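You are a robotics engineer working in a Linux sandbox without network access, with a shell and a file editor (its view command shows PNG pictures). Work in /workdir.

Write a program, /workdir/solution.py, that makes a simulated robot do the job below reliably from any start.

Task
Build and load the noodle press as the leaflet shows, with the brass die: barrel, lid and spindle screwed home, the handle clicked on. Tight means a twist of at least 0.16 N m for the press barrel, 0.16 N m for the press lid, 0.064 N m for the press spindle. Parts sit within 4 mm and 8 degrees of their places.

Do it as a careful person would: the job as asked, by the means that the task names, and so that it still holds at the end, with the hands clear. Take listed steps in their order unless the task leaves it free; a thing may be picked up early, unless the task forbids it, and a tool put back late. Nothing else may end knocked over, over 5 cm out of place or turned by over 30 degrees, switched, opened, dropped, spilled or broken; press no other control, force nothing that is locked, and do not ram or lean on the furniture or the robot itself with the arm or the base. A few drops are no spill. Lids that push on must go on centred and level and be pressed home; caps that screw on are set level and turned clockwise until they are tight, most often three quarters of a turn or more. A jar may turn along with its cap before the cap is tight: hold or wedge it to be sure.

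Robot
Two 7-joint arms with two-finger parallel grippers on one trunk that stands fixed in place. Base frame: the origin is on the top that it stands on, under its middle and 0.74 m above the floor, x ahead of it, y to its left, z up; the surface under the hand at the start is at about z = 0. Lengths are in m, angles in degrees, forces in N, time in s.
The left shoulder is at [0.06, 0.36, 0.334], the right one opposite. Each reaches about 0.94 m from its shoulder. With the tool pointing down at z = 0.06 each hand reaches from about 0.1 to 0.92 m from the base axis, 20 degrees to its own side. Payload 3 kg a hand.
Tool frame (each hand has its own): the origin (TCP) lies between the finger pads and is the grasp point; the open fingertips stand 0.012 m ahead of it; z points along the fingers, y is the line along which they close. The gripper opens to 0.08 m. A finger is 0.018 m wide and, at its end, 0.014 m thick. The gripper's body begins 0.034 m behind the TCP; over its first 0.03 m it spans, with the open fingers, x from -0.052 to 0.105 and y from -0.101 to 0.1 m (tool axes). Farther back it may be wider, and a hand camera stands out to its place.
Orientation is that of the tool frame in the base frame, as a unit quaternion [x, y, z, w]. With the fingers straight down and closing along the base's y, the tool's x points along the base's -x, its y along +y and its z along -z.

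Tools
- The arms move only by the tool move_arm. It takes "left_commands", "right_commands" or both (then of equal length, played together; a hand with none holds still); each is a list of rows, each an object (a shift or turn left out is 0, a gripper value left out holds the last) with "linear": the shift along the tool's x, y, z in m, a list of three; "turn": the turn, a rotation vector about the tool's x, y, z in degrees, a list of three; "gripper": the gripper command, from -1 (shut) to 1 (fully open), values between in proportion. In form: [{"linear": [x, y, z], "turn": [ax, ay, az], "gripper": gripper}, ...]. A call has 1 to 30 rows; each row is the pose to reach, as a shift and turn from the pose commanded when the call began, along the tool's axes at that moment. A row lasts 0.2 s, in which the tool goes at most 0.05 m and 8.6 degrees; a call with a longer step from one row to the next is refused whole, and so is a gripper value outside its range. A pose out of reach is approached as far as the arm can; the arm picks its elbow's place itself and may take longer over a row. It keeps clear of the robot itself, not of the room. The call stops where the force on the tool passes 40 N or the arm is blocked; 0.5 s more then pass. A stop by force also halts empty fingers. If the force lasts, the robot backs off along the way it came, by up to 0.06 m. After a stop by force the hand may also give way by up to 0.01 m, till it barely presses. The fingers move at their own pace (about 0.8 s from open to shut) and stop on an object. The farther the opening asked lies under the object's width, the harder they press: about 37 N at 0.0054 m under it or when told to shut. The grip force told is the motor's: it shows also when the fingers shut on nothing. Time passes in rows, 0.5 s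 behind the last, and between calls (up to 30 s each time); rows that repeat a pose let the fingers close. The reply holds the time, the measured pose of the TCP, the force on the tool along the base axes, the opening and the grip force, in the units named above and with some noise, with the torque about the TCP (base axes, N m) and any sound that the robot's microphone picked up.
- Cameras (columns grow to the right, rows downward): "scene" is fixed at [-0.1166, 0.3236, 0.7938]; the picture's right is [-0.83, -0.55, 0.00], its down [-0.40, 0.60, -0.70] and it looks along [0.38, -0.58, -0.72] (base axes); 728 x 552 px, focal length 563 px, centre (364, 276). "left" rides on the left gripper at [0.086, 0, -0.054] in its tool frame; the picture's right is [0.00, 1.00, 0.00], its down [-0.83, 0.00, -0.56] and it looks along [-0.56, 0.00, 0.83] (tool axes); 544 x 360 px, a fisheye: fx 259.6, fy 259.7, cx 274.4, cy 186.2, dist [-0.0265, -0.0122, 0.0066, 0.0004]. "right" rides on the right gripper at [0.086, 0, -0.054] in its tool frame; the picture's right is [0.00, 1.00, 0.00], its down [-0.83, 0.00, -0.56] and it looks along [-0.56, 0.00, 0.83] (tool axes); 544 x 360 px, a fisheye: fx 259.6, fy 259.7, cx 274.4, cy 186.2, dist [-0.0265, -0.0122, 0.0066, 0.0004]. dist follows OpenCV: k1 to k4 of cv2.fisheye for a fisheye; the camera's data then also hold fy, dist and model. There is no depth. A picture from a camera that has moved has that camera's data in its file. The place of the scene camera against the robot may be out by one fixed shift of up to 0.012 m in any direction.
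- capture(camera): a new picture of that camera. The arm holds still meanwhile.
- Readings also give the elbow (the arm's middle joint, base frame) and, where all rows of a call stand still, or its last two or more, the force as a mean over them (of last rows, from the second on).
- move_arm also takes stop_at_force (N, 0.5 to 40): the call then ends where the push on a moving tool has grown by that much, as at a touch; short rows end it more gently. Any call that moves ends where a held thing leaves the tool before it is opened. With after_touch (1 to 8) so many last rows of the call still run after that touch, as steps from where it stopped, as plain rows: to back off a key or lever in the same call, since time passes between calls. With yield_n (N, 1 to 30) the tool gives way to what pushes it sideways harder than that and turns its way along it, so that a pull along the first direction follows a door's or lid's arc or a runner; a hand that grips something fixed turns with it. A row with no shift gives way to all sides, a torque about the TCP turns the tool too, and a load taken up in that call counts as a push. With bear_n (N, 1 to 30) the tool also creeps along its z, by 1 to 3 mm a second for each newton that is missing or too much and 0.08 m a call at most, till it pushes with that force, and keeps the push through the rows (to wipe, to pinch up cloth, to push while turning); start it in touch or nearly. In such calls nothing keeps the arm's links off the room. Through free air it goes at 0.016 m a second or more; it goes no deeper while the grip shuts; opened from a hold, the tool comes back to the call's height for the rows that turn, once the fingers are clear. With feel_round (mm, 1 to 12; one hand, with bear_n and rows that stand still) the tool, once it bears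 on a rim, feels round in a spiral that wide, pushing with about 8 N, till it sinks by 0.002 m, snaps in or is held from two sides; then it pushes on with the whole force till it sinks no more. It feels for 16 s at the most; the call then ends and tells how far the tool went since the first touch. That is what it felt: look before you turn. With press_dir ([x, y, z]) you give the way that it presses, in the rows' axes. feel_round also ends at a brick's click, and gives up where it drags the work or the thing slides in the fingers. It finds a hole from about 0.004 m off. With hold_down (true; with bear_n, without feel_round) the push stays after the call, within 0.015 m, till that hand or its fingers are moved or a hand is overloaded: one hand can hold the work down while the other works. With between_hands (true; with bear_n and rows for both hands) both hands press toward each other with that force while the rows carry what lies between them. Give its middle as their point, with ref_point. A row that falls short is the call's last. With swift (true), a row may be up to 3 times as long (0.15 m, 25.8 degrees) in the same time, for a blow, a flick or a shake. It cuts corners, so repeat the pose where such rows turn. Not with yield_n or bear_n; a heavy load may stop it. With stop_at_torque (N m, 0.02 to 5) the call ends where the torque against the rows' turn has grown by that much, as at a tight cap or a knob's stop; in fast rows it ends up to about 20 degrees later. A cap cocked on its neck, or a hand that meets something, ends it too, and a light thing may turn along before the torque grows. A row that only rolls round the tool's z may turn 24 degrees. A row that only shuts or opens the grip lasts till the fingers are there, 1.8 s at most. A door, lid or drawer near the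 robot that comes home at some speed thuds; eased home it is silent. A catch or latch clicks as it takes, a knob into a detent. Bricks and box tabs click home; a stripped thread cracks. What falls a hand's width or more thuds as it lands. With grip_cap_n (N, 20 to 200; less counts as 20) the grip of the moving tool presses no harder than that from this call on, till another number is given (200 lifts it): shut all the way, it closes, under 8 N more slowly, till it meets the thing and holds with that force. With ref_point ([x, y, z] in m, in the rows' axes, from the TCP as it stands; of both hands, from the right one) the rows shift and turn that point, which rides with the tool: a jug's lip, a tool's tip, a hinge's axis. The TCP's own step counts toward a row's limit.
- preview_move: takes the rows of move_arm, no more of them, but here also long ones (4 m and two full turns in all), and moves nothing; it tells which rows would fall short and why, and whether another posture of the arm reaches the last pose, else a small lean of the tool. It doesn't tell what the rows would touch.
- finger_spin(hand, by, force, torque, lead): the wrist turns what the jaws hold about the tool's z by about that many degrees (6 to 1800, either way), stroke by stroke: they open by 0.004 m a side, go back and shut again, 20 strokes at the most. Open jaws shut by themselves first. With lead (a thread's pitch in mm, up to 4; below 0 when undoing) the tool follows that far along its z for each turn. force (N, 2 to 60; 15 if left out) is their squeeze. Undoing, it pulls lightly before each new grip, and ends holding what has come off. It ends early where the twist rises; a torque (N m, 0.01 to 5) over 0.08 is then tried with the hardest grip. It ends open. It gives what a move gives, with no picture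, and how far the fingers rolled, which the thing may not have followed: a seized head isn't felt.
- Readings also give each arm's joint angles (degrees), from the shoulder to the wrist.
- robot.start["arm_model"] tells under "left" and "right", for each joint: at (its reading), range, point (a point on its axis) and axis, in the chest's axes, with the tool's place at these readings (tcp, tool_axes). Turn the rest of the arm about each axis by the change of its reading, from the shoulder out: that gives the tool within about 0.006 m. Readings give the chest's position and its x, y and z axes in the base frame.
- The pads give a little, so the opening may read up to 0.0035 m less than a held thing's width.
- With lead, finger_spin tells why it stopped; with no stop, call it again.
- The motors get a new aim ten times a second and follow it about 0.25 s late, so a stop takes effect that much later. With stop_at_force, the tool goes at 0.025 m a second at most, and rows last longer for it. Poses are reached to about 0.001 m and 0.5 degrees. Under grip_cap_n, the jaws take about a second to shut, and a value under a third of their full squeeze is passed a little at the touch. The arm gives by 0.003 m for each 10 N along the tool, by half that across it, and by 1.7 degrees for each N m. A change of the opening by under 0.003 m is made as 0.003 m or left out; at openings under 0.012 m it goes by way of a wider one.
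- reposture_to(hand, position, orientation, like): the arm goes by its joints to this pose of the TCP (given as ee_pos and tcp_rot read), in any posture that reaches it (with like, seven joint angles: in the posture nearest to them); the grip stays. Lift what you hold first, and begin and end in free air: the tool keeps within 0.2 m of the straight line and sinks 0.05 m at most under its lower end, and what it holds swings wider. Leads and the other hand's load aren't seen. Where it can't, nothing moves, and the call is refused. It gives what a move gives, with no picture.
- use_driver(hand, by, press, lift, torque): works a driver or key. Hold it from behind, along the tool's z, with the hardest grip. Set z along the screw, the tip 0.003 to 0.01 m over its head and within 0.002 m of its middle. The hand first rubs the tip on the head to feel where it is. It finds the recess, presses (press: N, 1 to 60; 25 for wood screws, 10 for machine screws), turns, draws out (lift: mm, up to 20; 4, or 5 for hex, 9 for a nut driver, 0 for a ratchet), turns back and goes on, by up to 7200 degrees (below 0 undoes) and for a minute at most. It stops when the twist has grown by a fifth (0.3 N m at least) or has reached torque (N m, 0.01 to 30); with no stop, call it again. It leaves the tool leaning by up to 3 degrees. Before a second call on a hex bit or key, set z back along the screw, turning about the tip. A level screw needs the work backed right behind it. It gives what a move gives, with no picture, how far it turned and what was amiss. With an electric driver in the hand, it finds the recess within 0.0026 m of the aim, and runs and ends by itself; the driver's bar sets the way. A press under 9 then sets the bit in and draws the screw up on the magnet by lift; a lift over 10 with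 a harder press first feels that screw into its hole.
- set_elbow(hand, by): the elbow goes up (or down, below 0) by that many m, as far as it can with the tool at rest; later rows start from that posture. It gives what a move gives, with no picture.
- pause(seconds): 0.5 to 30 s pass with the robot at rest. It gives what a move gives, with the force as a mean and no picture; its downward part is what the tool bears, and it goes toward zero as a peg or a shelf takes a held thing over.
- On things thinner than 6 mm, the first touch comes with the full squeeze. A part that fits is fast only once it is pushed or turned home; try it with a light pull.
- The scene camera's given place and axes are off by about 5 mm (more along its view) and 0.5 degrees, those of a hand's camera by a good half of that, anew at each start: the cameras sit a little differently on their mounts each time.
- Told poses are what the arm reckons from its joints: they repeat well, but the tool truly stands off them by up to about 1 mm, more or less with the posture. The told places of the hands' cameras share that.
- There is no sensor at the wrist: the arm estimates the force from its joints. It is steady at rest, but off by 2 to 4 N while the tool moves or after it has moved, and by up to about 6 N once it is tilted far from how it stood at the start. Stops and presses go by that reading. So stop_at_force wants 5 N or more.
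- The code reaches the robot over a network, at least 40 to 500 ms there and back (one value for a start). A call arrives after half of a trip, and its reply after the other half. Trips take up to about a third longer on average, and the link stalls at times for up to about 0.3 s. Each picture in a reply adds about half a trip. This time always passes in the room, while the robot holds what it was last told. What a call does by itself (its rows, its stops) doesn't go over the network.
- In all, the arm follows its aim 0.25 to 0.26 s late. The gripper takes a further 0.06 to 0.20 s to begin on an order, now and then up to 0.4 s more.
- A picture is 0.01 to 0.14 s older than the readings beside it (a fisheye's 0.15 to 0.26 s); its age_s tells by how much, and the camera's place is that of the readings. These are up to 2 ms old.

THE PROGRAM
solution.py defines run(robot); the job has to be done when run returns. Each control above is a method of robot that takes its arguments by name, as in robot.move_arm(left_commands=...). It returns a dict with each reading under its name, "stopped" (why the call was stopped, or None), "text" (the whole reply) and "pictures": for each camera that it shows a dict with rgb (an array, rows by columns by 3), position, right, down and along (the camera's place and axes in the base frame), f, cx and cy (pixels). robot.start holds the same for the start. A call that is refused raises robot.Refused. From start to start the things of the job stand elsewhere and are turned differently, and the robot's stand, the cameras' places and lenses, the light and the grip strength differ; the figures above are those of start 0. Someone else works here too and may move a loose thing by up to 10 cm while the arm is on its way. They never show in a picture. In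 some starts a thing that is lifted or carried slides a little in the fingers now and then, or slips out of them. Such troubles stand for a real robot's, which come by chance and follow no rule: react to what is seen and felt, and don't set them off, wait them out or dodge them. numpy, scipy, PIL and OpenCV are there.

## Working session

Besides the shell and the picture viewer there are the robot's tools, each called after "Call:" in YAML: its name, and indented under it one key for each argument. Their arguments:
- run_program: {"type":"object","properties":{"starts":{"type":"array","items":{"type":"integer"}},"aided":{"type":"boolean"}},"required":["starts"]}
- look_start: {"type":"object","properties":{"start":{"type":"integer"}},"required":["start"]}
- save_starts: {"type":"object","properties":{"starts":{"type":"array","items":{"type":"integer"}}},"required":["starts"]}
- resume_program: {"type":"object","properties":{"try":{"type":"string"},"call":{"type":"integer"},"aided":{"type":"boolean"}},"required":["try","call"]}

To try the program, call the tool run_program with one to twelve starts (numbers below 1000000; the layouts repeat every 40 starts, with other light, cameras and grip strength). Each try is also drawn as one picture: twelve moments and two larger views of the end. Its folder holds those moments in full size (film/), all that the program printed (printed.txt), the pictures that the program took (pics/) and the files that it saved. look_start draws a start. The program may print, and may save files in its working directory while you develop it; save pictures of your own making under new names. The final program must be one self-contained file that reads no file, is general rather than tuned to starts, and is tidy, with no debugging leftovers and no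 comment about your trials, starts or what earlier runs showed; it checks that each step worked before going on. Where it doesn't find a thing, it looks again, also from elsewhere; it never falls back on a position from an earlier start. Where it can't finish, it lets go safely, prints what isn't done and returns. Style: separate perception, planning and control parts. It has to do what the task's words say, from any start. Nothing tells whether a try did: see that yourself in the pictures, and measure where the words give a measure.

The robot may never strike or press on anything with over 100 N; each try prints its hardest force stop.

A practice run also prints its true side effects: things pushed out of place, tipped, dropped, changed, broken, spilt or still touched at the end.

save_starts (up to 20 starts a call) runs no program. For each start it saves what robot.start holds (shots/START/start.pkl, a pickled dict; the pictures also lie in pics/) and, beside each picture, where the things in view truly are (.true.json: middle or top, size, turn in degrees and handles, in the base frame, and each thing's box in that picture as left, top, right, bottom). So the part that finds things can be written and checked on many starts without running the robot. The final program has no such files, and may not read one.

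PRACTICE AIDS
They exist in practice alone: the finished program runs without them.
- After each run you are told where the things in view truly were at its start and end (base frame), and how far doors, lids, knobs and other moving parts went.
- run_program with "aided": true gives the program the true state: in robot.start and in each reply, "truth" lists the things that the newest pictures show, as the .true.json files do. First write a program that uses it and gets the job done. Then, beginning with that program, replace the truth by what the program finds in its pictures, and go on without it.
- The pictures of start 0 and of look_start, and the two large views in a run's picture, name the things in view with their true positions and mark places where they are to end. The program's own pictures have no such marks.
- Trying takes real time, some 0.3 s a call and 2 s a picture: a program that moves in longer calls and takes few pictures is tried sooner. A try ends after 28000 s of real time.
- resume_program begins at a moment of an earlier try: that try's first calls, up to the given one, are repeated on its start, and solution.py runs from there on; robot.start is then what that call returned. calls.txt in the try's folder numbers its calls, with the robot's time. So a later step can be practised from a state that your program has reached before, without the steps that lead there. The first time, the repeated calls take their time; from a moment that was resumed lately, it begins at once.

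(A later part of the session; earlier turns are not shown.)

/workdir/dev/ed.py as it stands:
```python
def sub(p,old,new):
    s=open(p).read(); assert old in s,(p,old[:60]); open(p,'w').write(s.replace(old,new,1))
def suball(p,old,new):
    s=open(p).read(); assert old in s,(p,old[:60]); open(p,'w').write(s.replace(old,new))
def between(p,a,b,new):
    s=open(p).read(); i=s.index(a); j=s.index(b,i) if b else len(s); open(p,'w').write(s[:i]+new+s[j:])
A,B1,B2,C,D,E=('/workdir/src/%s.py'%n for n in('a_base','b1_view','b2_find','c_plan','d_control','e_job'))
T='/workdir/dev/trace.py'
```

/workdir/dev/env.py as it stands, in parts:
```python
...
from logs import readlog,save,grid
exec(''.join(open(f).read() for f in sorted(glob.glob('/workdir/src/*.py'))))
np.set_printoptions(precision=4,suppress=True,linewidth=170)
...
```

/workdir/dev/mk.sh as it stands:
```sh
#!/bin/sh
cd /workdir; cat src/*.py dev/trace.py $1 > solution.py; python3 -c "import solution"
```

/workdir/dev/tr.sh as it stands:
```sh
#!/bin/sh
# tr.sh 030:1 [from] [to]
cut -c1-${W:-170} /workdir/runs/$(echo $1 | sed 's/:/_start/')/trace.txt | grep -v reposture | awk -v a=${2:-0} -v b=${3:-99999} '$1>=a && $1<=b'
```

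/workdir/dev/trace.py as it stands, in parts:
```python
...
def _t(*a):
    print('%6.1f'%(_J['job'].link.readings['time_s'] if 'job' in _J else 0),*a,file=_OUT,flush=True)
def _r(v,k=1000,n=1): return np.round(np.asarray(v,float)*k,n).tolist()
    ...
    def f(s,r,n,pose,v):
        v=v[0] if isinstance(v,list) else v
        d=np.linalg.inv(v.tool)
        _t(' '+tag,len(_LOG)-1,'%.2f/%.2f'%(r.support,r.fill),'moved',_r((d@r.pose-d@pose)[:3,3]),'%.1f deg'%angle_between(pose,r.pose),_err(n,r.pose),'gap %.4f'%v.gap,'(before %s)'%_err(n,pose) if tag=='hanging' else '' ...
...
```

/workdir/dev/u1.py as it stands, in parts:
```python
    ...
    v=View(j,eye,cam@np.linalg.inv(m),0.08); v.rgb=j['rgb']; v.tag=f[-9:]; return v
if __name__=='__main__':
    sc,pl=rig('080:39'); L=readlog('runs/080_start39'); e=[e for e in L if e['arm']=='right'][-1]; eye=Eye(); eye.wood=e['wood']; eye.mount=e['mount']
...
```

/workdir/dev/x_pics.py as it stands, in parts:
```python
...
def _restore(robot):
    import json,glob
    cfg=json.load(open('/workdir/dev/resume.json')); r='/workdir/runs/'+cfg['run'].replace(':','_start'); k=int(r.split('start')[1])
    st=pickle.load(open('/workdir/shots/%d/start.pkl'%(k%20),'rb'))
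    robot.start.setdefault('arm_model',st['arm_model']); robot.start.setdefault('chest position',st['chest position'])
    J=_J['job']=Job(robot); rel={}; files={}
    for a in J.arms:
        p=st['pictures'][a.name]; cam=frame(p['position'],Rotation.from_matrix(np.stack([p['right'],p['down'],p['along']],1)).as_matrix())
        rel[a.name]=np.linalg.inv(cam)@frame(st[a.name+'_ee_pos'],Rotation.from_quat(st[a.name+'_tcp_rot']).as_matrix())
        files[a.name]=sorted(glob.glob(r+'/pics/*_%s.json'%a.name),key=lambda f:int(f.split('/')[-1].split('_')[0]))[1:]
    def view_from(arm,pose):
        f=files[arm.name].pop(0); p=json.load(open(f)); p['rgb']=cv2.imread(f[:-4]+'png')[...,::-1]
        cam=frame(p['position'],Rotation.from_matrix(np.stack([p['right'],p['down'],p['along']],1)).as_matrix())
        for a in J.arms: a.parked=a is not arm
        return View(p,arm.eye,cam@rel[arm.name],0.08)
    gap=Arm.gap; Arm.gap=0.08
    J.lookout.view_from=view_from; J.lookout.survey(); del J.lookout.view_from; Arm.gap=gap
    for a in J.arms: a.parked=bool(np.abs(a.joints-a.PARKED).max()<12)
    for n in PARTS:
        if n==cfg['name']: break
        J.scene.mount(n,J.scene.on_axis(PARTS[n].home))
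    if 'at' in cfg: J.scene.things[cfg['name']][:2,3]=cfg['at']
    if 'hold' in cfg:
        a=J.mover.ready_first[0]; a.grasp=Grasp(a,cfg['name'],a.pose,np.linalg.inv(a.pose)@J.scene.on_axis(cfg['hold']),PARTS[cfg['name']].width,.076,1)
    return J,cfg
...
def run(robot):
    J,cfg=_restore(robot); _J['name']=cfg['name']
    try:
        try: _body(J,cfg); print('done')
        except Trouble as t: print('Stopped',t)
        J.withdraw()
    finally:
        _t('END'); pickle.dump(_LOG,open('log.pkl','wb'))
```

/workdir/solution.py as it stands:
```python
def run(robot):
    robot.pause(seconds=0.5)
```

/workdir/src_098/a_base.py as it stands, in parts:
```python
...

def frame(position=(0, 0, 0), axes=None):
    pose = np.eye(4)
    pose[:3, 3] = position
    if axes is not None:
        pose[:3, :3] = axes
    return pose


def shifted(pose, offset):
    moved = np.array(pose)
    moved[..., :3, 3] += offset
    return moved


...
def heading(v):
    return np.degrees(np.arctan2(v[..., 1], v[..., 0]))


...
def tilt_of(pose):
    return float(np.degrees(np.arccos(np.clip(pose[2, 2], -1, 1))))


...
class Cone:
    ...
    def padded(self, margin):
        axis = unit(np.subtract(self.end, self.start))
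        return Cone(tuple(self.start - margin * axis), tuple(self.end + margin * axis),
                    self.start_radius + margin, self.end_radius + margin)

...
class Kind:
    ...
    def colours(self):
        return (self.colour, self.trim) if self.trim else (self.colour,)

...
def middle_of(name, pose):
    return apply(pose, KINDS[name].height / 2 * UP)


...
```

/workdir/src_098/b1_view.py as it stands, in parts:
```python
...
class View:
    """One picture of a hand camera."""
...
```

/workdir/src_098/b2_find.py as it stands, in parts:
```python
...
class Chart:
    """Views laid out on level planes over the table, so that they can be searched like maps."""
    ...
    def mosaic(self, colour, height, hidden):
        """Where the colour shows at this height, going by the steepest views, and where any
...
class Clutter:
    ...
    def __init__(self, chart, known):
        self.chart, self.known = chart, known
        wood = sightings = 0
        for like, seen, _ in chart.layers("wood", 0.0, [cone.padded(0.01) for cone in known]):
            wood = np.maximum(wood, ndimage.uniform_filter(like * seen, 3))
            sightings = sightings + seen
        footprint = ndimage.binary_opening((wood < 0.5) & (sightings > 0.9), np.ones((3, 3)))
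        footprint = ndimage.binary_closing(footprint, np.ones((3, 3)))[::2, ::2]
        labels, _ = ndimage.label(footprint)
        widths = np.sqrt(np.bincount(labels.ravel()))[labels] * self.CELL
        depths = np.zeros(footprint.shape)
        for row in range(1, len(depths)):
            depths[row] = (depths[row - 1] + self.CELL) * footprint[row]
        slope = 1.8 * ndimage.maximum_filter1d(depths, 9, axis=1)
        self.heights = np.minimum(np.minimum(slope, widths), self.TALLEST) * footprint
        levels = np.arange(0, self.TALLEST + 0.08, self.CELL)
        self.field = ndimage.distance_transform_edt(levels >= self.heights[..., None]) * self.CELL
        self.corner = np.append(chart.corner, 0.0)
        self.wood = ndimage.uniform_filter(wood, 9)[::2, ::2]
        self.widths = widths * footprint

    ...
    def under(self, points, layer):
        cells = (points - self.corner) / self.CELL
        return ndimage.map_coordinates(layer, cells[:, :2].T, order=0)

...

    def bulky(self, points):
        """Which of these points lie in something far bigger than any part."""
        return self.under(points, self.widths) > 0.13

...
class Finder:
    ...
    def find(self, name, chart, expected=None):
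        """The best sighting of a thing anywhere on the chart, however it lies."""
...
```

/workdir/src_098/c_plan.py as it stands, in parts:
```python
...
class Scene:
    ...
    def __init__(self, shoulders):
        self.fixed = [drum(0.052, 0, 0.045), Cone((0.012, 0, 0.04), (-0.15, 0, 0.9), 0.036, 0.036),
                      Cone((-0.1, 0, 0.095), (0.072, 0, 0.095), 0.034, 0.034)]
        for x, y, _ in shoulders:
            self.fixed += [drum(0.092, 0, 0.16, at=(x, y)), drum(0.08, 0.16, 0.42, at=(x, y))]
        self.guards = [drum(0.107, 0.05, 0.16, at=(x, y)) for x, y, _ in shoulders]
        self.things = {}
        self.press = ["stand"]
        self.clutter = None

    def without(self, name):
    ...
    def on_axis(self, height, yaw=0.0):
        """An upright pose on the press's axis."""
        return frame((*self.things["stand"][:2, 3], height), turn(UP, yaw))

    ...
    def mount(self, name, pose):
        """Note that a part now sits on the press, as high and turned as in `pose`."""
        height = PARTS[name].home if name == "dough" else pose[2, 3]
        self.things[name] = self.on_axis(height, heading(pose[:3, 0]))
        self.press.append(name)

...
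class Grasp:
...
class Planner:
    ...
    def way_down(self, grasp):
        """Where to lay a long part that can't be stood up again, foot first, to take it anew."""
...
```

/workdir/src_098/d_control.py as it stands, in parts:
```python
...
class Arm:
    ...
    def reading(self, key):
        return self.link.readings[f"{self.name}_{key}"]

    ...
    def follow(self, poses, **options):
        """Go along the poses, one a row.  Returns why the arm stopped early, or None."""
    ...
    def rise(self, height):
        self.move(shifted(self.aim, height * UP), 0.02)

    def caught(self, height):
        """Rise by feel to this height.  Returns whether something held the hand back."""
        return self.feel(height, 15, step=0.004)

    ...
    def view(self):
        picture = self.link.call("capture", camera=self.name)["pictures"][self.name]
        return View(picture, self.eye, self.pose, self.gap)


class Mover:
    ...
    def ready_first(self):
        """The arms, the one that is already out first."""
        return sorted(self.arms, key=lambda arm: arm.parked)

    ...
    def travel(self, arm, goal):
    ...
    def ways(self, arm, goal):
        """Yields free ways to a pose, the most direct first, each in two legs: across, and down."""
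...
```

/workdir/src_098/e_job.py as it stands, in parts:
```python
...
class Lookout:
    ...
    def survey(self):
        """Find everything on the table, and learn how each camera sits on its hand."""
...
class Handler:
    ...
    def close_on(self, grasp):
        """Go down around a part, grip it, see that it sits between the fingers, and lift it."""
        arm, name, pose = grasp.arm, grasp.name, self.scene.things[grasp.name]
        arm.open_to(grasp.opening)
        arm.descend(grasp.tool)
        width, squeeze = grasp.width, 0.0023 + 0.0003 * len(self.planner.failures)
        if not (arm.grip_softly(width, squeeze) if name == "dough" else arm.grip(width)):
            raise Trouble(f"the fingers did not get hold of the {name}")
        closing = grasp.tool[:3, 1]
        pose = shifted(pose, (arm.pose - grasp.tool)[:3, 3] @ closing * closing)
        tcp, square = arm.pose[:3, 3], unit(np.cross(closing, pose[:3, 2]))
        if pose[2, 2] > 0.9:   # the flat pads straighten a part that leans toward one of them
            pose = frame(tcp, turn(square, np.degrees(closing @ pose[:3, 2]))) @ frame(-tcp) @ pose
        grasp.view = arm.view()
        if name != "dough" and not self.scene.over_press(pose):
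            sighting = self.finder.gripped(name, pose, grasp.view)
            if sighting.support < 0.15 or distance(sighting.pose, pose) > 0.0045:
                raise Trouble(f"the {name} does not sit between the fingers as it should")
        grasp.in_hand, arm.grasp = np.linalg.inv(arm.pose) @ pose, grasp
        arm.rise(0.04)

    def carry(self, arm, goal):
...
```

View /workdir/v/a.png

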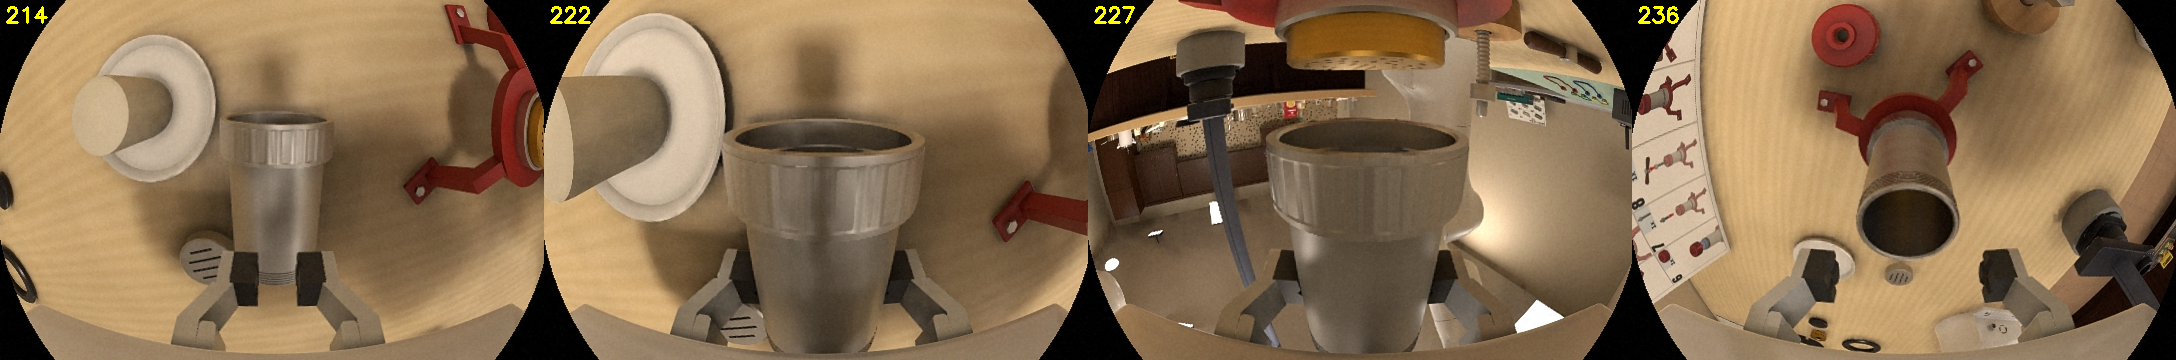

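Call:
resume_program:
  try: "099_start417"
  call: 318

```text
start 417: the program ran to its end; ended at 772 s after 1 calls; force stops 0; side effects: np spindle is still touched; picture: runs/103_start417/film.png
truly, at the start (base frame, m): brass vermicelli die middle [0.362, 0.011, 0.007], turned -87.0 degrees; rice dough roll middle [0.378, 0.182, 0.034], turned 67.0 degrees; press piston middle [0.387, -0.266, 0.012], turned 35.0 degrees; press barrel middle [0.158, 0.129, 0.027], turned -39.0 degrees; press lid middle [0.385, -0.131, 0.019], turned 134.0 degrees; press spindle middle [0.245, -0.214, 0.056], turned -112.0 degrees; press handle middle [0.281, -0.372, 0.012], turned -63.0 degrees; leaflet middle [0.665, 0.028, 0.133], turned -89.0 degrees; dough saucer middle [0.378, 0.182, 0.007], turned 67.0 degrees; steel ribbon die middle [0.26, 0.18, 0.007], turned -90.0 degrees; spindle block middle [0.245, -0.214, 0.015], turned 68.0 degrees
truly, at the end (base frame, m): press spindle middle [0.242, -0.21, 0.088], turned -109.0 degrees; press handle middle [0.281, -0.372, 0.012], turned -63.0 degrees; spindle block middle [0.243, -0.212, 0.015], turned 68.0 degrees; steel ribbon die middle [0.259, 0.181, 0.007], turned -90.0 degrees
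```

```bash
cd /workdir && sed -n '/    def lay_downs/,/    def sweeps/p' src/c_plan.py; sed -n '/^class Grasp/,/^class Transfer/p' src/c_plan.py; cat > dev/x_417.py <<'E'

def _body(J,cfg):
    a=J.mover.ready_first[0]
    def look(tag):
        a.view(); t=_TRUE.get('spindle'); b=_TRUE.get('block')
        _t(tag,len(_LOG)-1,'tcp',_r(a.pose[:3,3]),'lean %.0f'%(180-tilt_of(a.pose)),'gap %.4f'%a.gap,a.reading('finger_force'),t and (t['centre'],t['tilt']),b and b['centre'],_r(a.reading('force'),1))
    look('start')
    pose=J.scene.things['spindle']
    a.grasp=Grasp(a,'spindle',a.pose,np.linalg.inv(a.pose)@pose,0.02,.038,1)
    try: a.rise(0.04)
    except Trouble: pass
    look('risen')
    a.caught(a.aim[2,3]+0.02); look('caught')
    g=a.grasp; way=J.planner.way_down(g); tool=way.goal@np.linalg.inv(g.in_hand)
    _t('way',_r(way.goal[:3,3]),tilt_of(way.goal),_r(tool[:3,3]),180-tilt_of(tool))
    across,down=next(J.mover.ways(a,shifted(tool,0.04*UP))); P=across+down
    for k in range(0,len(P),2):
        a.follow(P[k:k+2]); look('row %d'%k)
E
echo '{"run":"099:417","name":"spindle"}' > dev/resume.json; dev/mk.sh "dev/x_pics.py dev/x_417.py"
```

```text
    def lay_downs(self, grasp, spots):
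        """Fit ways to set the held part on these spots, each as: its quarter turns from upright,
        a cost, its pose when let go, and its pose at rest."""
        name, yaws, ways = grasp.name, range(0, 360, 30), []
        points = np.vstack([hand_points(grasp.opening), apply(grasp.in_hand, surface_of(name))])
        for quarters, held, settled, penalty in self.attitudes(grasp):
            poses = np.array([on_table(name, turn(UP, yaw) @ held, spot)
                              for spot in spots for yaw in yaws])
            tools = poses @ np.linalg.inv(grasp.in_hand)
            drop = max(0.003 - apply(tools[0], hand_points(grasp.opening))[:, 2].min(), 0)
            if drop > 0.0006 * PARTS[name].wobble:
                continue
            costs = self.rate(grasp.arm, shifted(tools, (drop + 0.002) * UP), points, (name,))
            for index, row in enumerate(costs.reshape(len(spots), -1)):
                pose = shifted(poses[index * len(yaws) + np.argmin(row)], drop * UP)
                rest = on_table(name, pose[:3, :3] @ held.T @ settled, spots[index])
                ways.append((quarters, row.min() + penalty + 100 * drop + 0.1 * index, pose, rest))
        return sorted((way for way in ways if np.isfinite(way[1])), key=lambda way: way[:2])

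    def way_down(self, grasp):
        """Where to lay a long part that can't be stood up again, foot first, to take it anew."""
        name, arm = grasp.name, grasp.arm
        slanted = [hand_axes(yaw, lean) @ grasp.in_hand[:3, :3]
                   for yaw in range(0, 360, 30) for lean in range(-60, 61, 15)]
        poses = np.array([on_table(name, axes, spot) for spot in self.spots(name, arm.aim[:3, 3])
                          for axes in slanted if 0 < axes[2, 2] < 0.6]).reshape(-1, 4, 4)
        tools = shifted(poses @ np.linalg.inv(grasp.in_hand), 0.002 * UP)
        costs = self.rate(arm, tools, *self.burden(arm)) if len(tools) else []
        ways = [Transfer(grasp, poses[index], resting(
                    name, KINDS[name].rests[0], heading(poses[index, :3, 2]) + 90,
                    middle_of(name, poses[index])))
                for index in np.argsort(costs)[:16] if np.isfinite(costs[index])]
        if not ways:
            raise Trouble(f"there is no place to lay the {name} down")
        return next((way for way in ways if self.straight_to_press(
            self.grasps(name, way.rest, spares=(0.018,)))), ways[0])

    def sweeps(self, name, shifts, without=()):
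class Grasp:
    arm: object
    name: str
    tool: np.ndarray
    in_hand: np.ndarray
    width: float
    opening: float
    cost: float
    view: View = None   # of the part in the fingers, before it was lifted
    dangles: bool = False   # whether the spindle has slid down until the fingers caught its stub

    @property
    def steady(self):
        """Whether the part can be pushed into its place without swivelling between the pads."""
        offset = abs(self.in_hand[:3, 3] @ self.in_hand[:3, 0])
        return self.name != "handle" or offset < (0.04 if abs(self.in_hand[1, 2]) > 0.9 else 0.015)

    @property
    def style(self):
        """What all grasps share that hold a part in the same way but for a turn about its axis."""
        axis, place = self.in_hand[:3, 2], self.in_hand[:3, 3]
        return (self.arm.name, self.name, *np.rint(20 * axis), *np.rint(500 * place))


@dataclass
class Transfer:
```

Call:
resume_program:
  try: "099_start417"
  call: 316
  aided: true

```text
start 417: the program ran to its end; ended at 840 s after 35 calls; force stops 0; side effects: none; picture: runs/104_start417/film.png
truly, at the start (base frame, m): brass vermicelli die middle [0.362, 0.011, 0.007], turned -87.0 degrees; rice dough roll middle [0.378, 0.182, 0.034], turned 67.0 degrees; press piston middle [0.387, -0.266, 0.012], turned 35.0 degrees; press barrel middle [0.158, 0.129, 0.027], turned -39.0 degrees; press lid middle [0.385, -0.131, 0.019], turned 134.0 degrees; press spindle middle [0.245, -0.214, 0.056], turned -112.0 degrees; press handle middle [0.281, -0.372, 0.012], turned -63.0 degrees; leaflet middle [0.665, 0.028, 0.133], turned -89.0 degrees; dough saucer middle [0.378, 0.182, 0.007], turned 67.0 degrees; steel ribbon die middle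 [0.26, 0.18, 0.007], turned -90.0 degrees; spindle block middle [0.245, -0.214, 0.015], turned 68.0 degrees
truly, at the end (base frame, m): rice dough roll middle [0.389, 0.185, 0.034], turned 68.0 degrees; press barrel middle [0.31, -0.06, 0.108], turned -37.0 degrees; press lid middle [0.31, -0.06, 0.162], turned -108.0 degrees; press spindle middle [0.422, -0.229, 0.009], turned -64.0 degrees; press handle middle [0.281, -0.372, 0.012], turned -63.0 degrees
done
```

```bash
cd /workdir && cp dev/final_098.py solution.py; W=190 dev/tr.sh 104:417 | grep -v " see "
```

```text
 766.5  press [308.9, -59.7, 0.0] [0.9, 0.4, -5.6] [-1.9, 2.8, -4.4]
 766.5 start 0 tcp [240.5, -213.0, 87.2] lean 1 gap 0.0194 39.2 ([0.243, -0.212, 0.056], 2) [0.244, -0.213, 0.015] [1.2, -1.3, 0.7]
 792.0 risen 1 tcp [240.3, -213.0, 126.8] lean 1 gap 0.0194 38.9 ([0.243, -0.212, 0.096], 2) [0.244, -0.213, 0.015] [2.2, -1.2, -1.1]
 794.4   feel False to 0.1472 at [240.2, -212.4, 147.3] part z 0.0661 [1.2, -1.0, -1.2]
 794.4 caught 2 tcp [240.2, -212.4, 147.3] lean 1 gap 0.0194 38.7 ([0.242, -0.211, 0.116], 2) [0.244, -0.213, 0.015] [1.2, -1.0, -1.2]
 794.4 way [457.3, -197.8, 5.2] 60.140210255380616 [394.1, -231.2, 44.0] 59.999999999999986
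 797.5 row 0 3 tcp [240.0, -212.5, 171.7] lean 1 gap 0.0194 39.0 ([0.242, -0.212, 0.14], 2) [0.244, -0.213, 0.015] [2.0, 0.6, -0.5]
 799.2 row 2 4 tcp [242.6, -212.8, 176.8] lean 2 gap 0.0194 38.8 ([0.246, -0.211, 0.146], 2) [0.244, -0.213, 0.015] [0.6, 0.7, -0.4]
 800.9 row 4 5 tcp [259.2, -214.2, 165.0] lean 10 gap 0.0194 38.5 ([0.265, -0.209, 0.135], 10) [0.244, -0.213, 0.015] [-0.3, -1.8, 0.1]
 802.6 row 6 6 tcp [286.8, -214.5, 156.5] lean 22 gap 0.0194 38.8 ([0.298, -0.206, 0.128], 22) [0.244, -0.213, 0.015] [-0.5, -1.2, -1.1]
 804.3 row 8 7 tcp [320.7, -217.3, 155.2] lean 34 gap 0.0194 39.2 ([0.336, -0.205, 0.128], 32) [0.244, -0.213, 0.015] [0.9, -1.5, -1.7]
 805.9 row 10 8 tcp [358.0, -221.5, 162.5] lean 47 gap 0.0194 39.0 ([0.378, -0.208, 0.142], 45) [0.244, -0.213, 0.015] [-0.3, -2.8, -3.9]
 807.6 row 12 9 tcp [388.1, -228.1, 176.3] lean 58 gap 0.0192 38.7 ([0.412, -0.214, 0.157], 52) [0.244, -0.213, 0.015] [0.4, -3.1, -2.1]
 809.2 row 14 10 tcp [393.8, -230.4, 169.2] lean 60 gap 0.0192 38.6 ([0.419, -0.215, 0.151], 55) [0.244, -0.213, 0.015] [-1.6, -3.1, -2.6]
 810.9 row 16 11 tcp [394.2, -230.5, 116.3] lean 60 gap 0.0192 39.5 ([0.419, -0.216, 0.098], 55) [0.244, -0.213, 0.015] [-1.6, -3.8, -2.7]
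 812.5 row 18 12 tcp [394.1, -230.5, 84.2] lean 60 gap 0.0192 38.7 ([0.419, -0.215, 0.066], 55) [0.244, -0.213, 0.015] [-1.2, -3.4, -3.3]
 815.2   feel False to 0.1040 at [394.3, -229.8, 104.0] part z 0.0653 [0.5, -3.8, -3.7]
 825.0   feel False to 0.0240 at [393.6, -250.7, 26.2] part z -0.0118 [-1.5, -4.0, 1.0]
 840.2 END
```

```bash
cd /workdir && cat > dev/x_417.py <<'E'

def _body(J,cfg):
    a=J.mover.ready_first[0]
    def look(tag):
        a.view(); t=_TRUE.get('spindle')
        _t(tag,len(_LOG)-1,'tcp',_r(a.pose[:3,3]),'lean %.0f'%(180-tilt_of(a.pose)),'gap %.4f'%a.gap,a.reading('finger_force'),t and (t['centre'],t['tilt']))
    look('start')
    pose=shifted(J.scene.things['spindle'],(0.06-STUB_SLIDE)*UP)
    g=a.grasp=Grasp(a,'spindle',a.pose,np.linalg.inv(a.pose)@pose,0.02,.038,1,None,True)
    way=J.planner.way_down(g); tool=way.goal@np.linalg.inv(g.in_hand)
    _t('way',_r(way.goal[:3,3]),tilt_of(way.goal),_r(tool[:3,3]),180-tilt_of(tool))
    across,down=next(J.mover.ways(a,shifted(tool,0.04*UP))); P=across+down
    for k in range(0,len(P),3):
        a.follow(P[k:k+3]); look('row %d'%k)
E
dev/mk.sh "dev/x_pics.py dev/x_417.py"
```

```text
(no output)
```

Call:
resume_program:
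  try: "099_start417"
  call: 318
  aided: true

```text
start 417: the program ran to its end; ended at 853 s after 40 calls; force stops 0; side effects: none; picture: runs/105_start417/film.png
truly, at the start (base frame, m): brass vermicelli die middle [0.362, 0.011, 0.007], turned -87.0 degrees; rice dough roll middle [0.378, 0.182, 0.034], turned 67.0 degrees; press piston middle [0.387, -0.266, 0.012], turned 35.0 degrees; press barrel middle [0.158, 0.129, 0.027], turned -39.0 degrees; press lid middle [0.385, -0.131, 0.019], turned 134.0 degrees; press spindle middle [0.245, -0.214, 0.056], turned -112.0 degrees; press handle middle [0.281, -0.372, 0.012], turned -63.0 degrees; leaflet middle [0.665, 0.028, 0.133], turned -89.0 degrees; dough saucer middle [0.378, 0.182, 0.007], turned 67.0 degrees; steel ribbon die middle [0.26, 0.18, 0.007], turned -90.0 degrees; spindle block middle [0.245, -0.214, 0.015], turned 68.0 degrees
truly, at the end (base frame, m): rice dough roll middle [0.389, 0.185, 0.034], turned 68.0 degrees; press barrel middle [0.31, -0.06, 0.108], turned -37.0 degrees; press lid middle [0.31, -0.06, 0.162], turned -108.0 degrees; press spindle middle [0.401, -0.21, 0.009], turned -73.0 degrees; press handle middle [0.281, -0.372, 0.012], turned -63.0 degrees
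done
```

```bash
cd /workdir && cp dev/final_098.py solution.py; W=190 dev/tr.sh 105:417 | grep -v " see "
```

```text
 770.7  press [308.9, -59.7, 0.0] [0.9, 0.4, -5.6] [-1.9, 2.8, -4.4]
 770.7 start 0 tcp [240.1, -211.9, 146.5] lean 1 gap 0.0090 38.8 ([0.242, -0.21, 0.088], 0)
 770.7 way [236.7, 319.5, 5.2] 60.09920480124168 [330.6, 315.8, 57.6] 59.999999999999986
 799.1 row 0 1 tcp [239.5, -211.7, 217.9] lean 0 gap 0.0090 38.9 ([0.241, -0.211, 0.159], 0)
 801.0 row 3 2 tcp [239.5, -211.4, 324.9] lean 1 gap 0.0090 38.5 ([0.241, -0.21, 0.266], 0)
 803.1 row 6 3 tcp [247.9, -203.4, 359.1] lean 0 gap 0.0090 39.2 ([0.249, -0.201, 0.3], 1)
 805.1 row 9 4 tcp [309.9, -133.7, 346.8] lean 8 gap 0.0090 39.4 ([0.306, -0.125, 0.289], 8)
 807.0 row 12 5 tcp [358.2, -48.2, 338.3] lean 17 gap 0.0090 38.6 ([0.347, -0.038, 0.28], 12)
 808.9 row 15 6 tcp [384.8, 38.7, 333.9] lean 25 gap 0.0090 38.8 ([0.366, 0.051, 0.278], 19)
 810.9 row 18 7 tcp [393.0, 121.9, 334.1] lean 34 gap 0.0090 38.9 ([0.366, 0.135, 0.282], 26)
 812.8 row 21 8 tcp [383.0, 197.9, 339.3] lean 42 gap 0.0088 39.2 ([0.354, 0.205, 0.288], 25)
 814.7 row 24 9 tcp [360.2, 263.5, 348.1] lean 51 gap 0.0088 38.5 ([0.325, 0.269, 0.301], 31)
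 816.5 row 27 10 tcp [332.7, 310.8, 359.3] lean 59 gap 0.0088 38.6 ([0.294, 0.313, 0.315], 34)
 818.4 row 30 11 tcp [329.1, 316.3, 323.3] lean 60 gap 0.0088 38.9 ([0.293, 0.318, 0.277], 30)
 820.2 row 33 12 tcp [329.1, 316.0, 210.8] lean 60 gap 0.0088 38.8 ([0.296, 0.318, 0.163], 26)
 822.1 row 36 13 tcp [329.1, 316.9, 111.4] lean 60 gap 0.0088 39.1 ([0.297, 0.319, 0.063], 25)
 823.6 row 39 14 tcp [329.3, 315.8, 98.8] lean 60 gap 0.0088 39.1 ([0.297, 0.318, 0.05], 25)
 826.3   feel False to 0.1176 at [329.4, 316.0, 118.6] part z 0.0662 [1.7, 0.5, 2.1]
 838.3   feel True to 0.0376 at [394.3, -221.3, 95.5] part z 0.0435 [-2.7, -4.5, -2.2]
 853.1 END
```

```bash
cd /workdir && cat > dev/x_417.py <<'E'

def _body(J,cfg):
    a=J.mover.ready_first[0]
    pose=shifted(J.scene.things['spindle'],(0.06-STUB_SLIDE)*UP)
    g=a.grasp=Grasp(a,'spindle',a.pose,np.linalg.inv(a.pose)@pose,0.02,.038,1,None,True)
    way=J.planner.way_down(g); tool=way.goal@np.linalg.inv(g.in_hand)
    try: J.mover.travel(a,shifted(tool,0.04*UP))
    finally: _t('tcp',_r(a.pose[:3,3]),'lean %.0f'%(180-tilt_of(a.pose)),'gap %.4f'%a.gap)
E
dev/mk.sh "dev/x_pics.py dev/x_417.py"; sed -i 's/^        J.withdraw()$/        if cfg.get("withdraw",1): J.withdraw()/' dev/x_pics.py; echo '{"run":"099:417","name":"spindle","withdraw":0}' > dev/resume.json;  dev/mk.sh "dev/x_pics.py dev/x_417.py"
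```

```text
(no output)
```

Call:
resume_program:
  try: "099_start417"
  call: 318
  aided: true

```text
start 417: the program ran to its end; ended at 808 s after 3 calls; force stops 0; side effects: np spindle is still touched; picture: runs/106_start417/film.png
truly, at the start (base frame, m): brass vermicelli die middle [0.362, 0.011, 0.007], turned -87.0 degrees; rice dough roll middle [0.378, 0.182, 0.034], turned 67.0 degrees; press piston middle [0.387, -0.266, 0.012], turned 35.0 degrees; press barrel middle [0.158, 0.129, 0.027], turned -39.0 degrees; press lid middle [0.385, -0.131, 0.019], turned 134.0 degrees; press spindle middle [0.245, -0.214, 0.056], turned -112.0 degrees; press handle middle [0.281, -0.372, 0.012], turned -63.0 degrees; leaflet middle [0.665, 0.028, 0.133], turned -89.0 degrees; dough saucer middle [0.378, 0.182, 0.007], turned 67.0 degrees; steel ribbon die middle [0.26, 0.18, 0.007], turned -90.0 degrees; spindle block middle [0.245, -0.214, 0.015], turned 68.0 degrees
truly, at the end (base frame, m): rice dough roll middle [0.389, 0.185, 0.034], turned 68.0 degrees; press barrel middle [0.31, -0.06, 0.108], turned -37.0 degrees; press lid middle [0.31, -0.06, 0.162], turned -108.0 degrees; press spindle middle [0.28, 0.316, 0.067], turned 44.0 degrees; press handle middle [0.281, -0.372, 0.012], turned -63.0 degrees; dough saucer middle [0.378, 0.183, 0.007], turned 68.0 degrees; steel ribbon die middle [0.259, 0.181, 0.007], turned -90.0 degrees; leaflet middle [0.665, 0.028, 0.133], turned -89.0 degrees
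done
```

```bash
cd /workdir && cp dev/final_098.py solution.py; W=190 dev/tr.sh 106:417 | grep -v " see "
```

```text
 770.7  press [308.9, -59.7, 0.0] [0.9, 0.4, -5.6] [-1.9, 2.8, -4.4]
 807.6 tcp [329.2, 316.2, 97.9] lean 60 gap 0.0090
 807.6 END
```

```bash
cd /workdir && sed -n '/    def weigh/,/    def gripped/p' src/b2_find.py; cat > /tmp/f.py <<'E'
import sys,json,glob,pickle,cv2,numpy as np,types
src=''.join(open(f).read() for f in sorted(glob.glob('/workdir/src/*.py')))
exec(src)
r='/workdir/runs/099_start417'; st=pickle.load(open('/workdir/shots/17/start.pkl','rb'))
robot=types.SimpleNamespace(start=st,Refused=Exception); J=Job(robot); rel={}; files={}
for a in J.arms:
    p=st['pictures'][a.name]; cam=frame(p['position'],Rotation.from_matrix(np.stack([p['right'],p['down'],p['along']],1)).as_matrix())
    rel[a.name]=np.linalg.inv(cam)@a.pose
    files[a.name]=sorted(glob.glob(r+'/pics/*_%s.json'%a.name),key=lambda f:int(f.split('/')[-1].split('_')[0]))[1:]
def load(f,gap=0.08):
    arm=J.arms['right' in f]; p=json.load(open(f)); p['rgb']=cv2.imread(f[:-4]+'png')[...,::-1]
    cam=frame(p['position'],Rotation.from_matrix(np.stack([p['right'],p['down'],p['along']],1)).as_matrix())
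    return View(p,arm.eye,cam@rel[arm.name],gap)
def view_from(arm,pose):
    for a in J.arms: a.parked=a is not arm
    return load(files[arm.name].pop(0))
J.lookout.view_from=view_from; J.lookout.survey()
for n in list(PARTS)[:5]: J.scene.mount(n,J.scene.on_axis(PARTS[n].home))
def V(*ids): return [load(glob.glob(r+'/pics/%03d_*.json'%i)[0],0.025) for i in ids]
def show(tag,s): print(tag,'%.2f sup %.2f fill %.2f free %.2f odds %.2f'%(s.score,s.support,s.fill,s.free,s.odds),np.round(middle_of('spindle',s.pose),3),round(tilt_of(s.pose)),round(heading(s.pose[:3,2])),flush=True)
F=J.lookout.finder
if __name__=='__main__':
    show('near',F.find('spindle',Chart(V(383,387),(0.28,-0.12),(0.2,0.2))))
    a=V(383,387,396,399,402,405,413,416,419,422); show('sweep1',F.find('spindle',Chart(a)))
    a+=V(425,428,431,435,442,445,448,451); s=F.find('spindle',Chart(a)); show('sweep2',s)
    J.scene.things['spindle']=s.pose; m=middle_of('spindle',s.pose)
    s=F.find('spindle',Chart(V(455),m,(0.12,0.12)),s.pose); show('confirm',s)
    s=F.find('spindle',Chart(V(459,462),m,(0.2,0.2))); show('search',s)
E
python3 /tmp/f.py
```

```text
    def weigh(self, name, sighting, odds):
        """Lower the odds of a sighting at the table's outskirts, where something else stands, and
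        where it may be a lookalike because the table is not known to have been bare there."""
        pose, clutter = sighting.pose, self.scene.clutter
        foot = foot_of(name, pose)
        spine = apply(pose, np.linspace(0.1 * UP, 0.9 * UP, 7) * KINDS[name].height)
        carrier = CARRIERS.get(name, (None,))[0] if name == "dough" or pose[2, 2] > 0.9 else None
        others = self.scene.cones(self.scene.things.keys() - {name, carrier})
        if foot[0, 0] > 0.64 or abs(foot[0, 1]) > 0.67:
            odds *= 0.4
        if (clearance_from(self.scene.fixed + others, spine) < -0.003
                or clutter and clutter.bulky(foot)):
            odds *= 0.15
        bare = clutter and clutter.clearance(foot) > 0
        if not bare and odds * sighting.score < KINDS[name].lookalike:
            odds *= 0.05
        return replace(sighting, odds=odds)

    def gripped(self, name, pose, view):
near 0.01 sup 0.34 fill 0.96 free 0.55 odds 0.12 [ 0.092 -0.298  0.009] 87 143
sweep1 0.08 sup 0.37 fill 0.83 free 0.87 odds 0.32 [0.4   0.697 0.009] 87 47
sweep2 0.11 sup 0.33 fill 0.61 free 0.80 odds 0.80 [0.39  0.661 0.009] 87 82
confirm 0.19 sup 0.48 fill 0.74 free 0.81 odds 0.80 [0.514 0.649 0.009] 87 95
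search 0.02 sup 0.41 fill 0.87 free 0.46 odds 0.32 [0.582 0.771 0.009] 87 -88
```

```bash
cd /workdir && python3 - <<'E'
exec(open('/workdir/dev/ed.py').read())
sub(B2,'''        self.chart, self.known = chart, known
        wood = sightings = 0
''','''        self.chart, self.known, self.colours = chart, known, {}
        wood = sightings = 0
''')
sub(B2,'''    def bulky(self, points):
''','''    def shows(self, colour, points):
        """Whether something unknown of this colour was to be seen at most of these points."""
        if colour not in self.colours:
            like, _ = self.chart.mosaic(colour, 0.01, [cone.padded(0.01) for cone in self.known])
            self.colours[colour] = ndimage.maximum_filter(ndimage.uniform_filter(like, 2), 7)
        return np.median(self.under(points, self.colours[colour][::2, ::2])) > 0.5

    def bulky(self, points):
''')
sub(B2,'''        where it may be a lookalike because the table is not known to have been bare there."""
''','''        where it may be a lookalike because the table is not known to have been bare there.  A part
        that has been in the hand can't be anything that has been lying about from the start."""
''')
sub(B2,'''            odds *= 0.05
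        return replace(sighting, odds=odds)
''','''            odds *= 0.05
        if name in self.scene.handled and clutter.shows(KINDS[name].colour, spine):
            odds *= 0.05
        return replace(sighting, odds=odds)
''')
sub(C,'''        self.press = ["stand"]
''','''        self.press = ["stand"]
        self.handled = set()   # the parts that have been picked up
''')
sub(E,'''        grasp.in_hand, arm.grasp = np.linalg.inv(arm.pose) @ pose, grasp
''','''        grasp.in_hand, arm.grasp = np.linalg.inv(arm.pose) @ pose, grasp
        self.scene.handled.add(name)
''')
E
cat > /tmp/g.py <<'E'
__name__='x'; exec(open('/tmp/f.py').read())
J.scene.handled.add('spindle')
a=V(383,387,396,399,402,405,413,416,419,422); show('sweep1',F.find('spindle',Chart(a)))
a+=V(425,428,431,435,442,445,448,451); s=F.find('spindle',Chart(a)); show('sweep2',s)
for ids,m,h in (((455,),(0.39,0.66),.12),((459,462),(0.5,0.65),.2),((466,),(0.5,0.65),.12),((499,),(0.45,0.62),.12),((507,510),(0.5,0.6),.2),((552,),(0.5,0.65),.12)):
    show(str(ids),F.find('spindle',Chart(V(*ids),m,(h,h))))
C=J.scene.clutter
for c in ('steel','brass','red','blue','walnut','cream'): C.shows(c,np.zeros((1,3)))
cv2.imwrite('/workdir/v/a.png',np.vstack([np.hstack([255*(C.colours[c]>0.5)[::-1,::-1].astype(np.uint8)//2+60*(k%2) for k,c in enumerate(cs)]) for cs in (('steel','brass','red'),('blue','walnut','cream'))]).astype(np.uint8))
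L=pickle.load(open('/workdir/runs/100_start417/log.pkl','rb'))
print([t for t in L[4]['truth'] if t['name']=='press spindle'])
E
python3 /tmp/g.py
```

```text
sweep1 0.01 sup 0.20 fill 0.86 free 0.71 odds 0.12 [ 0.042 -0.015  0.009] 87 87
sweep2 0.01 sup 0.27 fill 0.96 free 0.65 odds 0.12 [ 0.038 -0.01   0.009] 87 -117
(455,) 0.01 sup 0.45 fill 0.66 free 0.77 odds 0.04 [0.514 0.621 0.009] 87 -92
(459, 462) 0.01 sup 0.26 fill 0.97 free 0.41 odds 0.32 [0.655 0.463 0.009] 87 -78
(466,) 0.13 sup 0.37 fill 0.94 free 0.68 odds 0.80 [0.407 0.574 0.009] 87 40
(499,) 0.01 sup 0.31 fill 0.70 free 0.89 odds 0.04 [0.49  0.585 0.009] 87 8
(507, 510) 0.09 sup 0.30 fill 0.89 free 0.64 odds 0.80 [0.559 0.399 0.009] 87 15
(552,) 0.01 sup 0.33 fill 0.67 free 0.88 odds 0.04 [0.398 0.598 0.009] 87 -20
[{'name': 'press spindle', 'centre': [0.298, -0.106, 0.009], 'size': [0.02, 0.023, 0.1], 'yaw': -2.0, 'tilt': 87, 'foot_top_z': [-0.009, 0.026]}]
```

View /workdir/v/a.png

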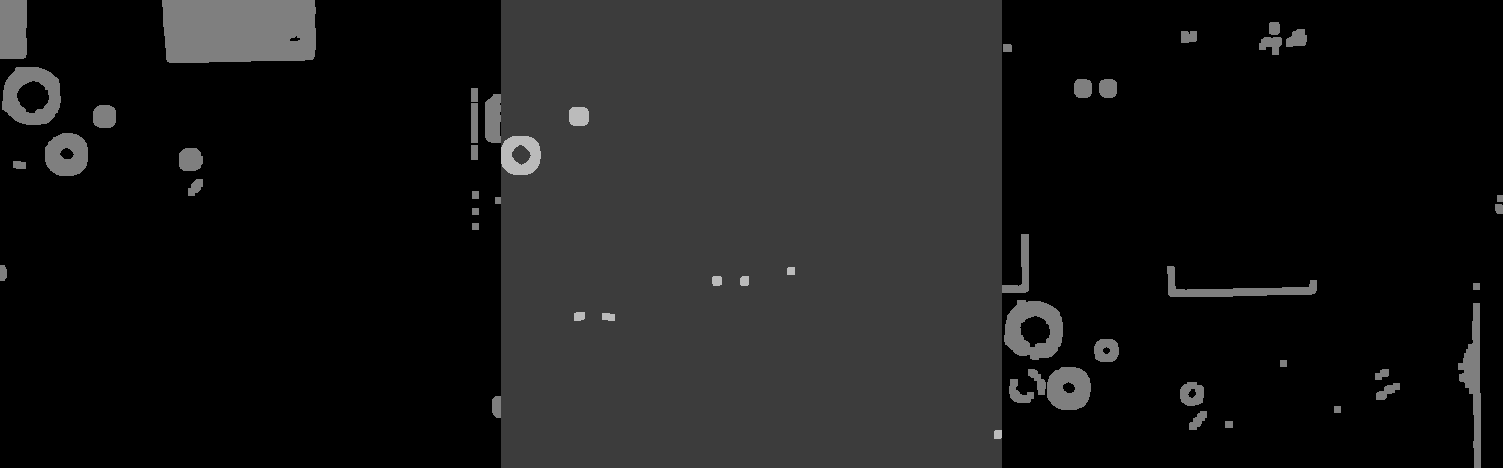

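```bash
cd /workdir && ls && cmp solution.py dev/final_098.py && echo same && diff -r src src_098; wc -l src/*.py
```

```text
dev
pics
runs
shots
solution.py
src
src_041
src_047
src_050
src_063
src_072
src_075
src_078
src_084
src_086
src_090
src_098
start0
trace.txt
v
same
diff -r src/b2_find.py src_098/b2_find.py
144c144
<         self.chart, self.known, self.colours = chart, known, {}
---
>         self.chart, self.known = chart, known
176,182d175
<     def shows(self, colour, points):
<         """Whether something unknown of this colour was to be seen at most of these points."""
<         if colour not in self.colours:
<             like, _ = self.chart.mosaic(colour, 0.01, [cone.padded(0.01) for cone in self.known])
<             self.colours[colour] = ndimage.maximum_filter(ndimage.uniform_filter(like, 2), 7)
<         return np.median(self.under(points, self.colours[colour][::2, ::2])) > 0.5
< 
307,308c300
<         where it may be a lookalike because the table is not known to have been bare there.  A part
<         that has been in the hand can't be anything that has been lying about from the start."""
---
>         where it may be a lookalike because the table is not known to have been bare there."""
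321,322d312
<             odds *= 0.05
<         if name in self.scene.handled and clutter.shows(KINDS[name].colour, spine):
diff -r src/c_plan.py src_098/c_plan.py
148d147
<         self.handled = set()   # the parts that have been picked up
diff -r src/e_job.py src_098/e_job.py
269d268
<         self.scene.handled.add(name)
   314 src/a_base.py
   278 src/b1_view.py
   378 src/b2_find.py
   662 src/c_plan.py
   349 src/d_control.py
   504 src/e_job.py
  2485 total
```

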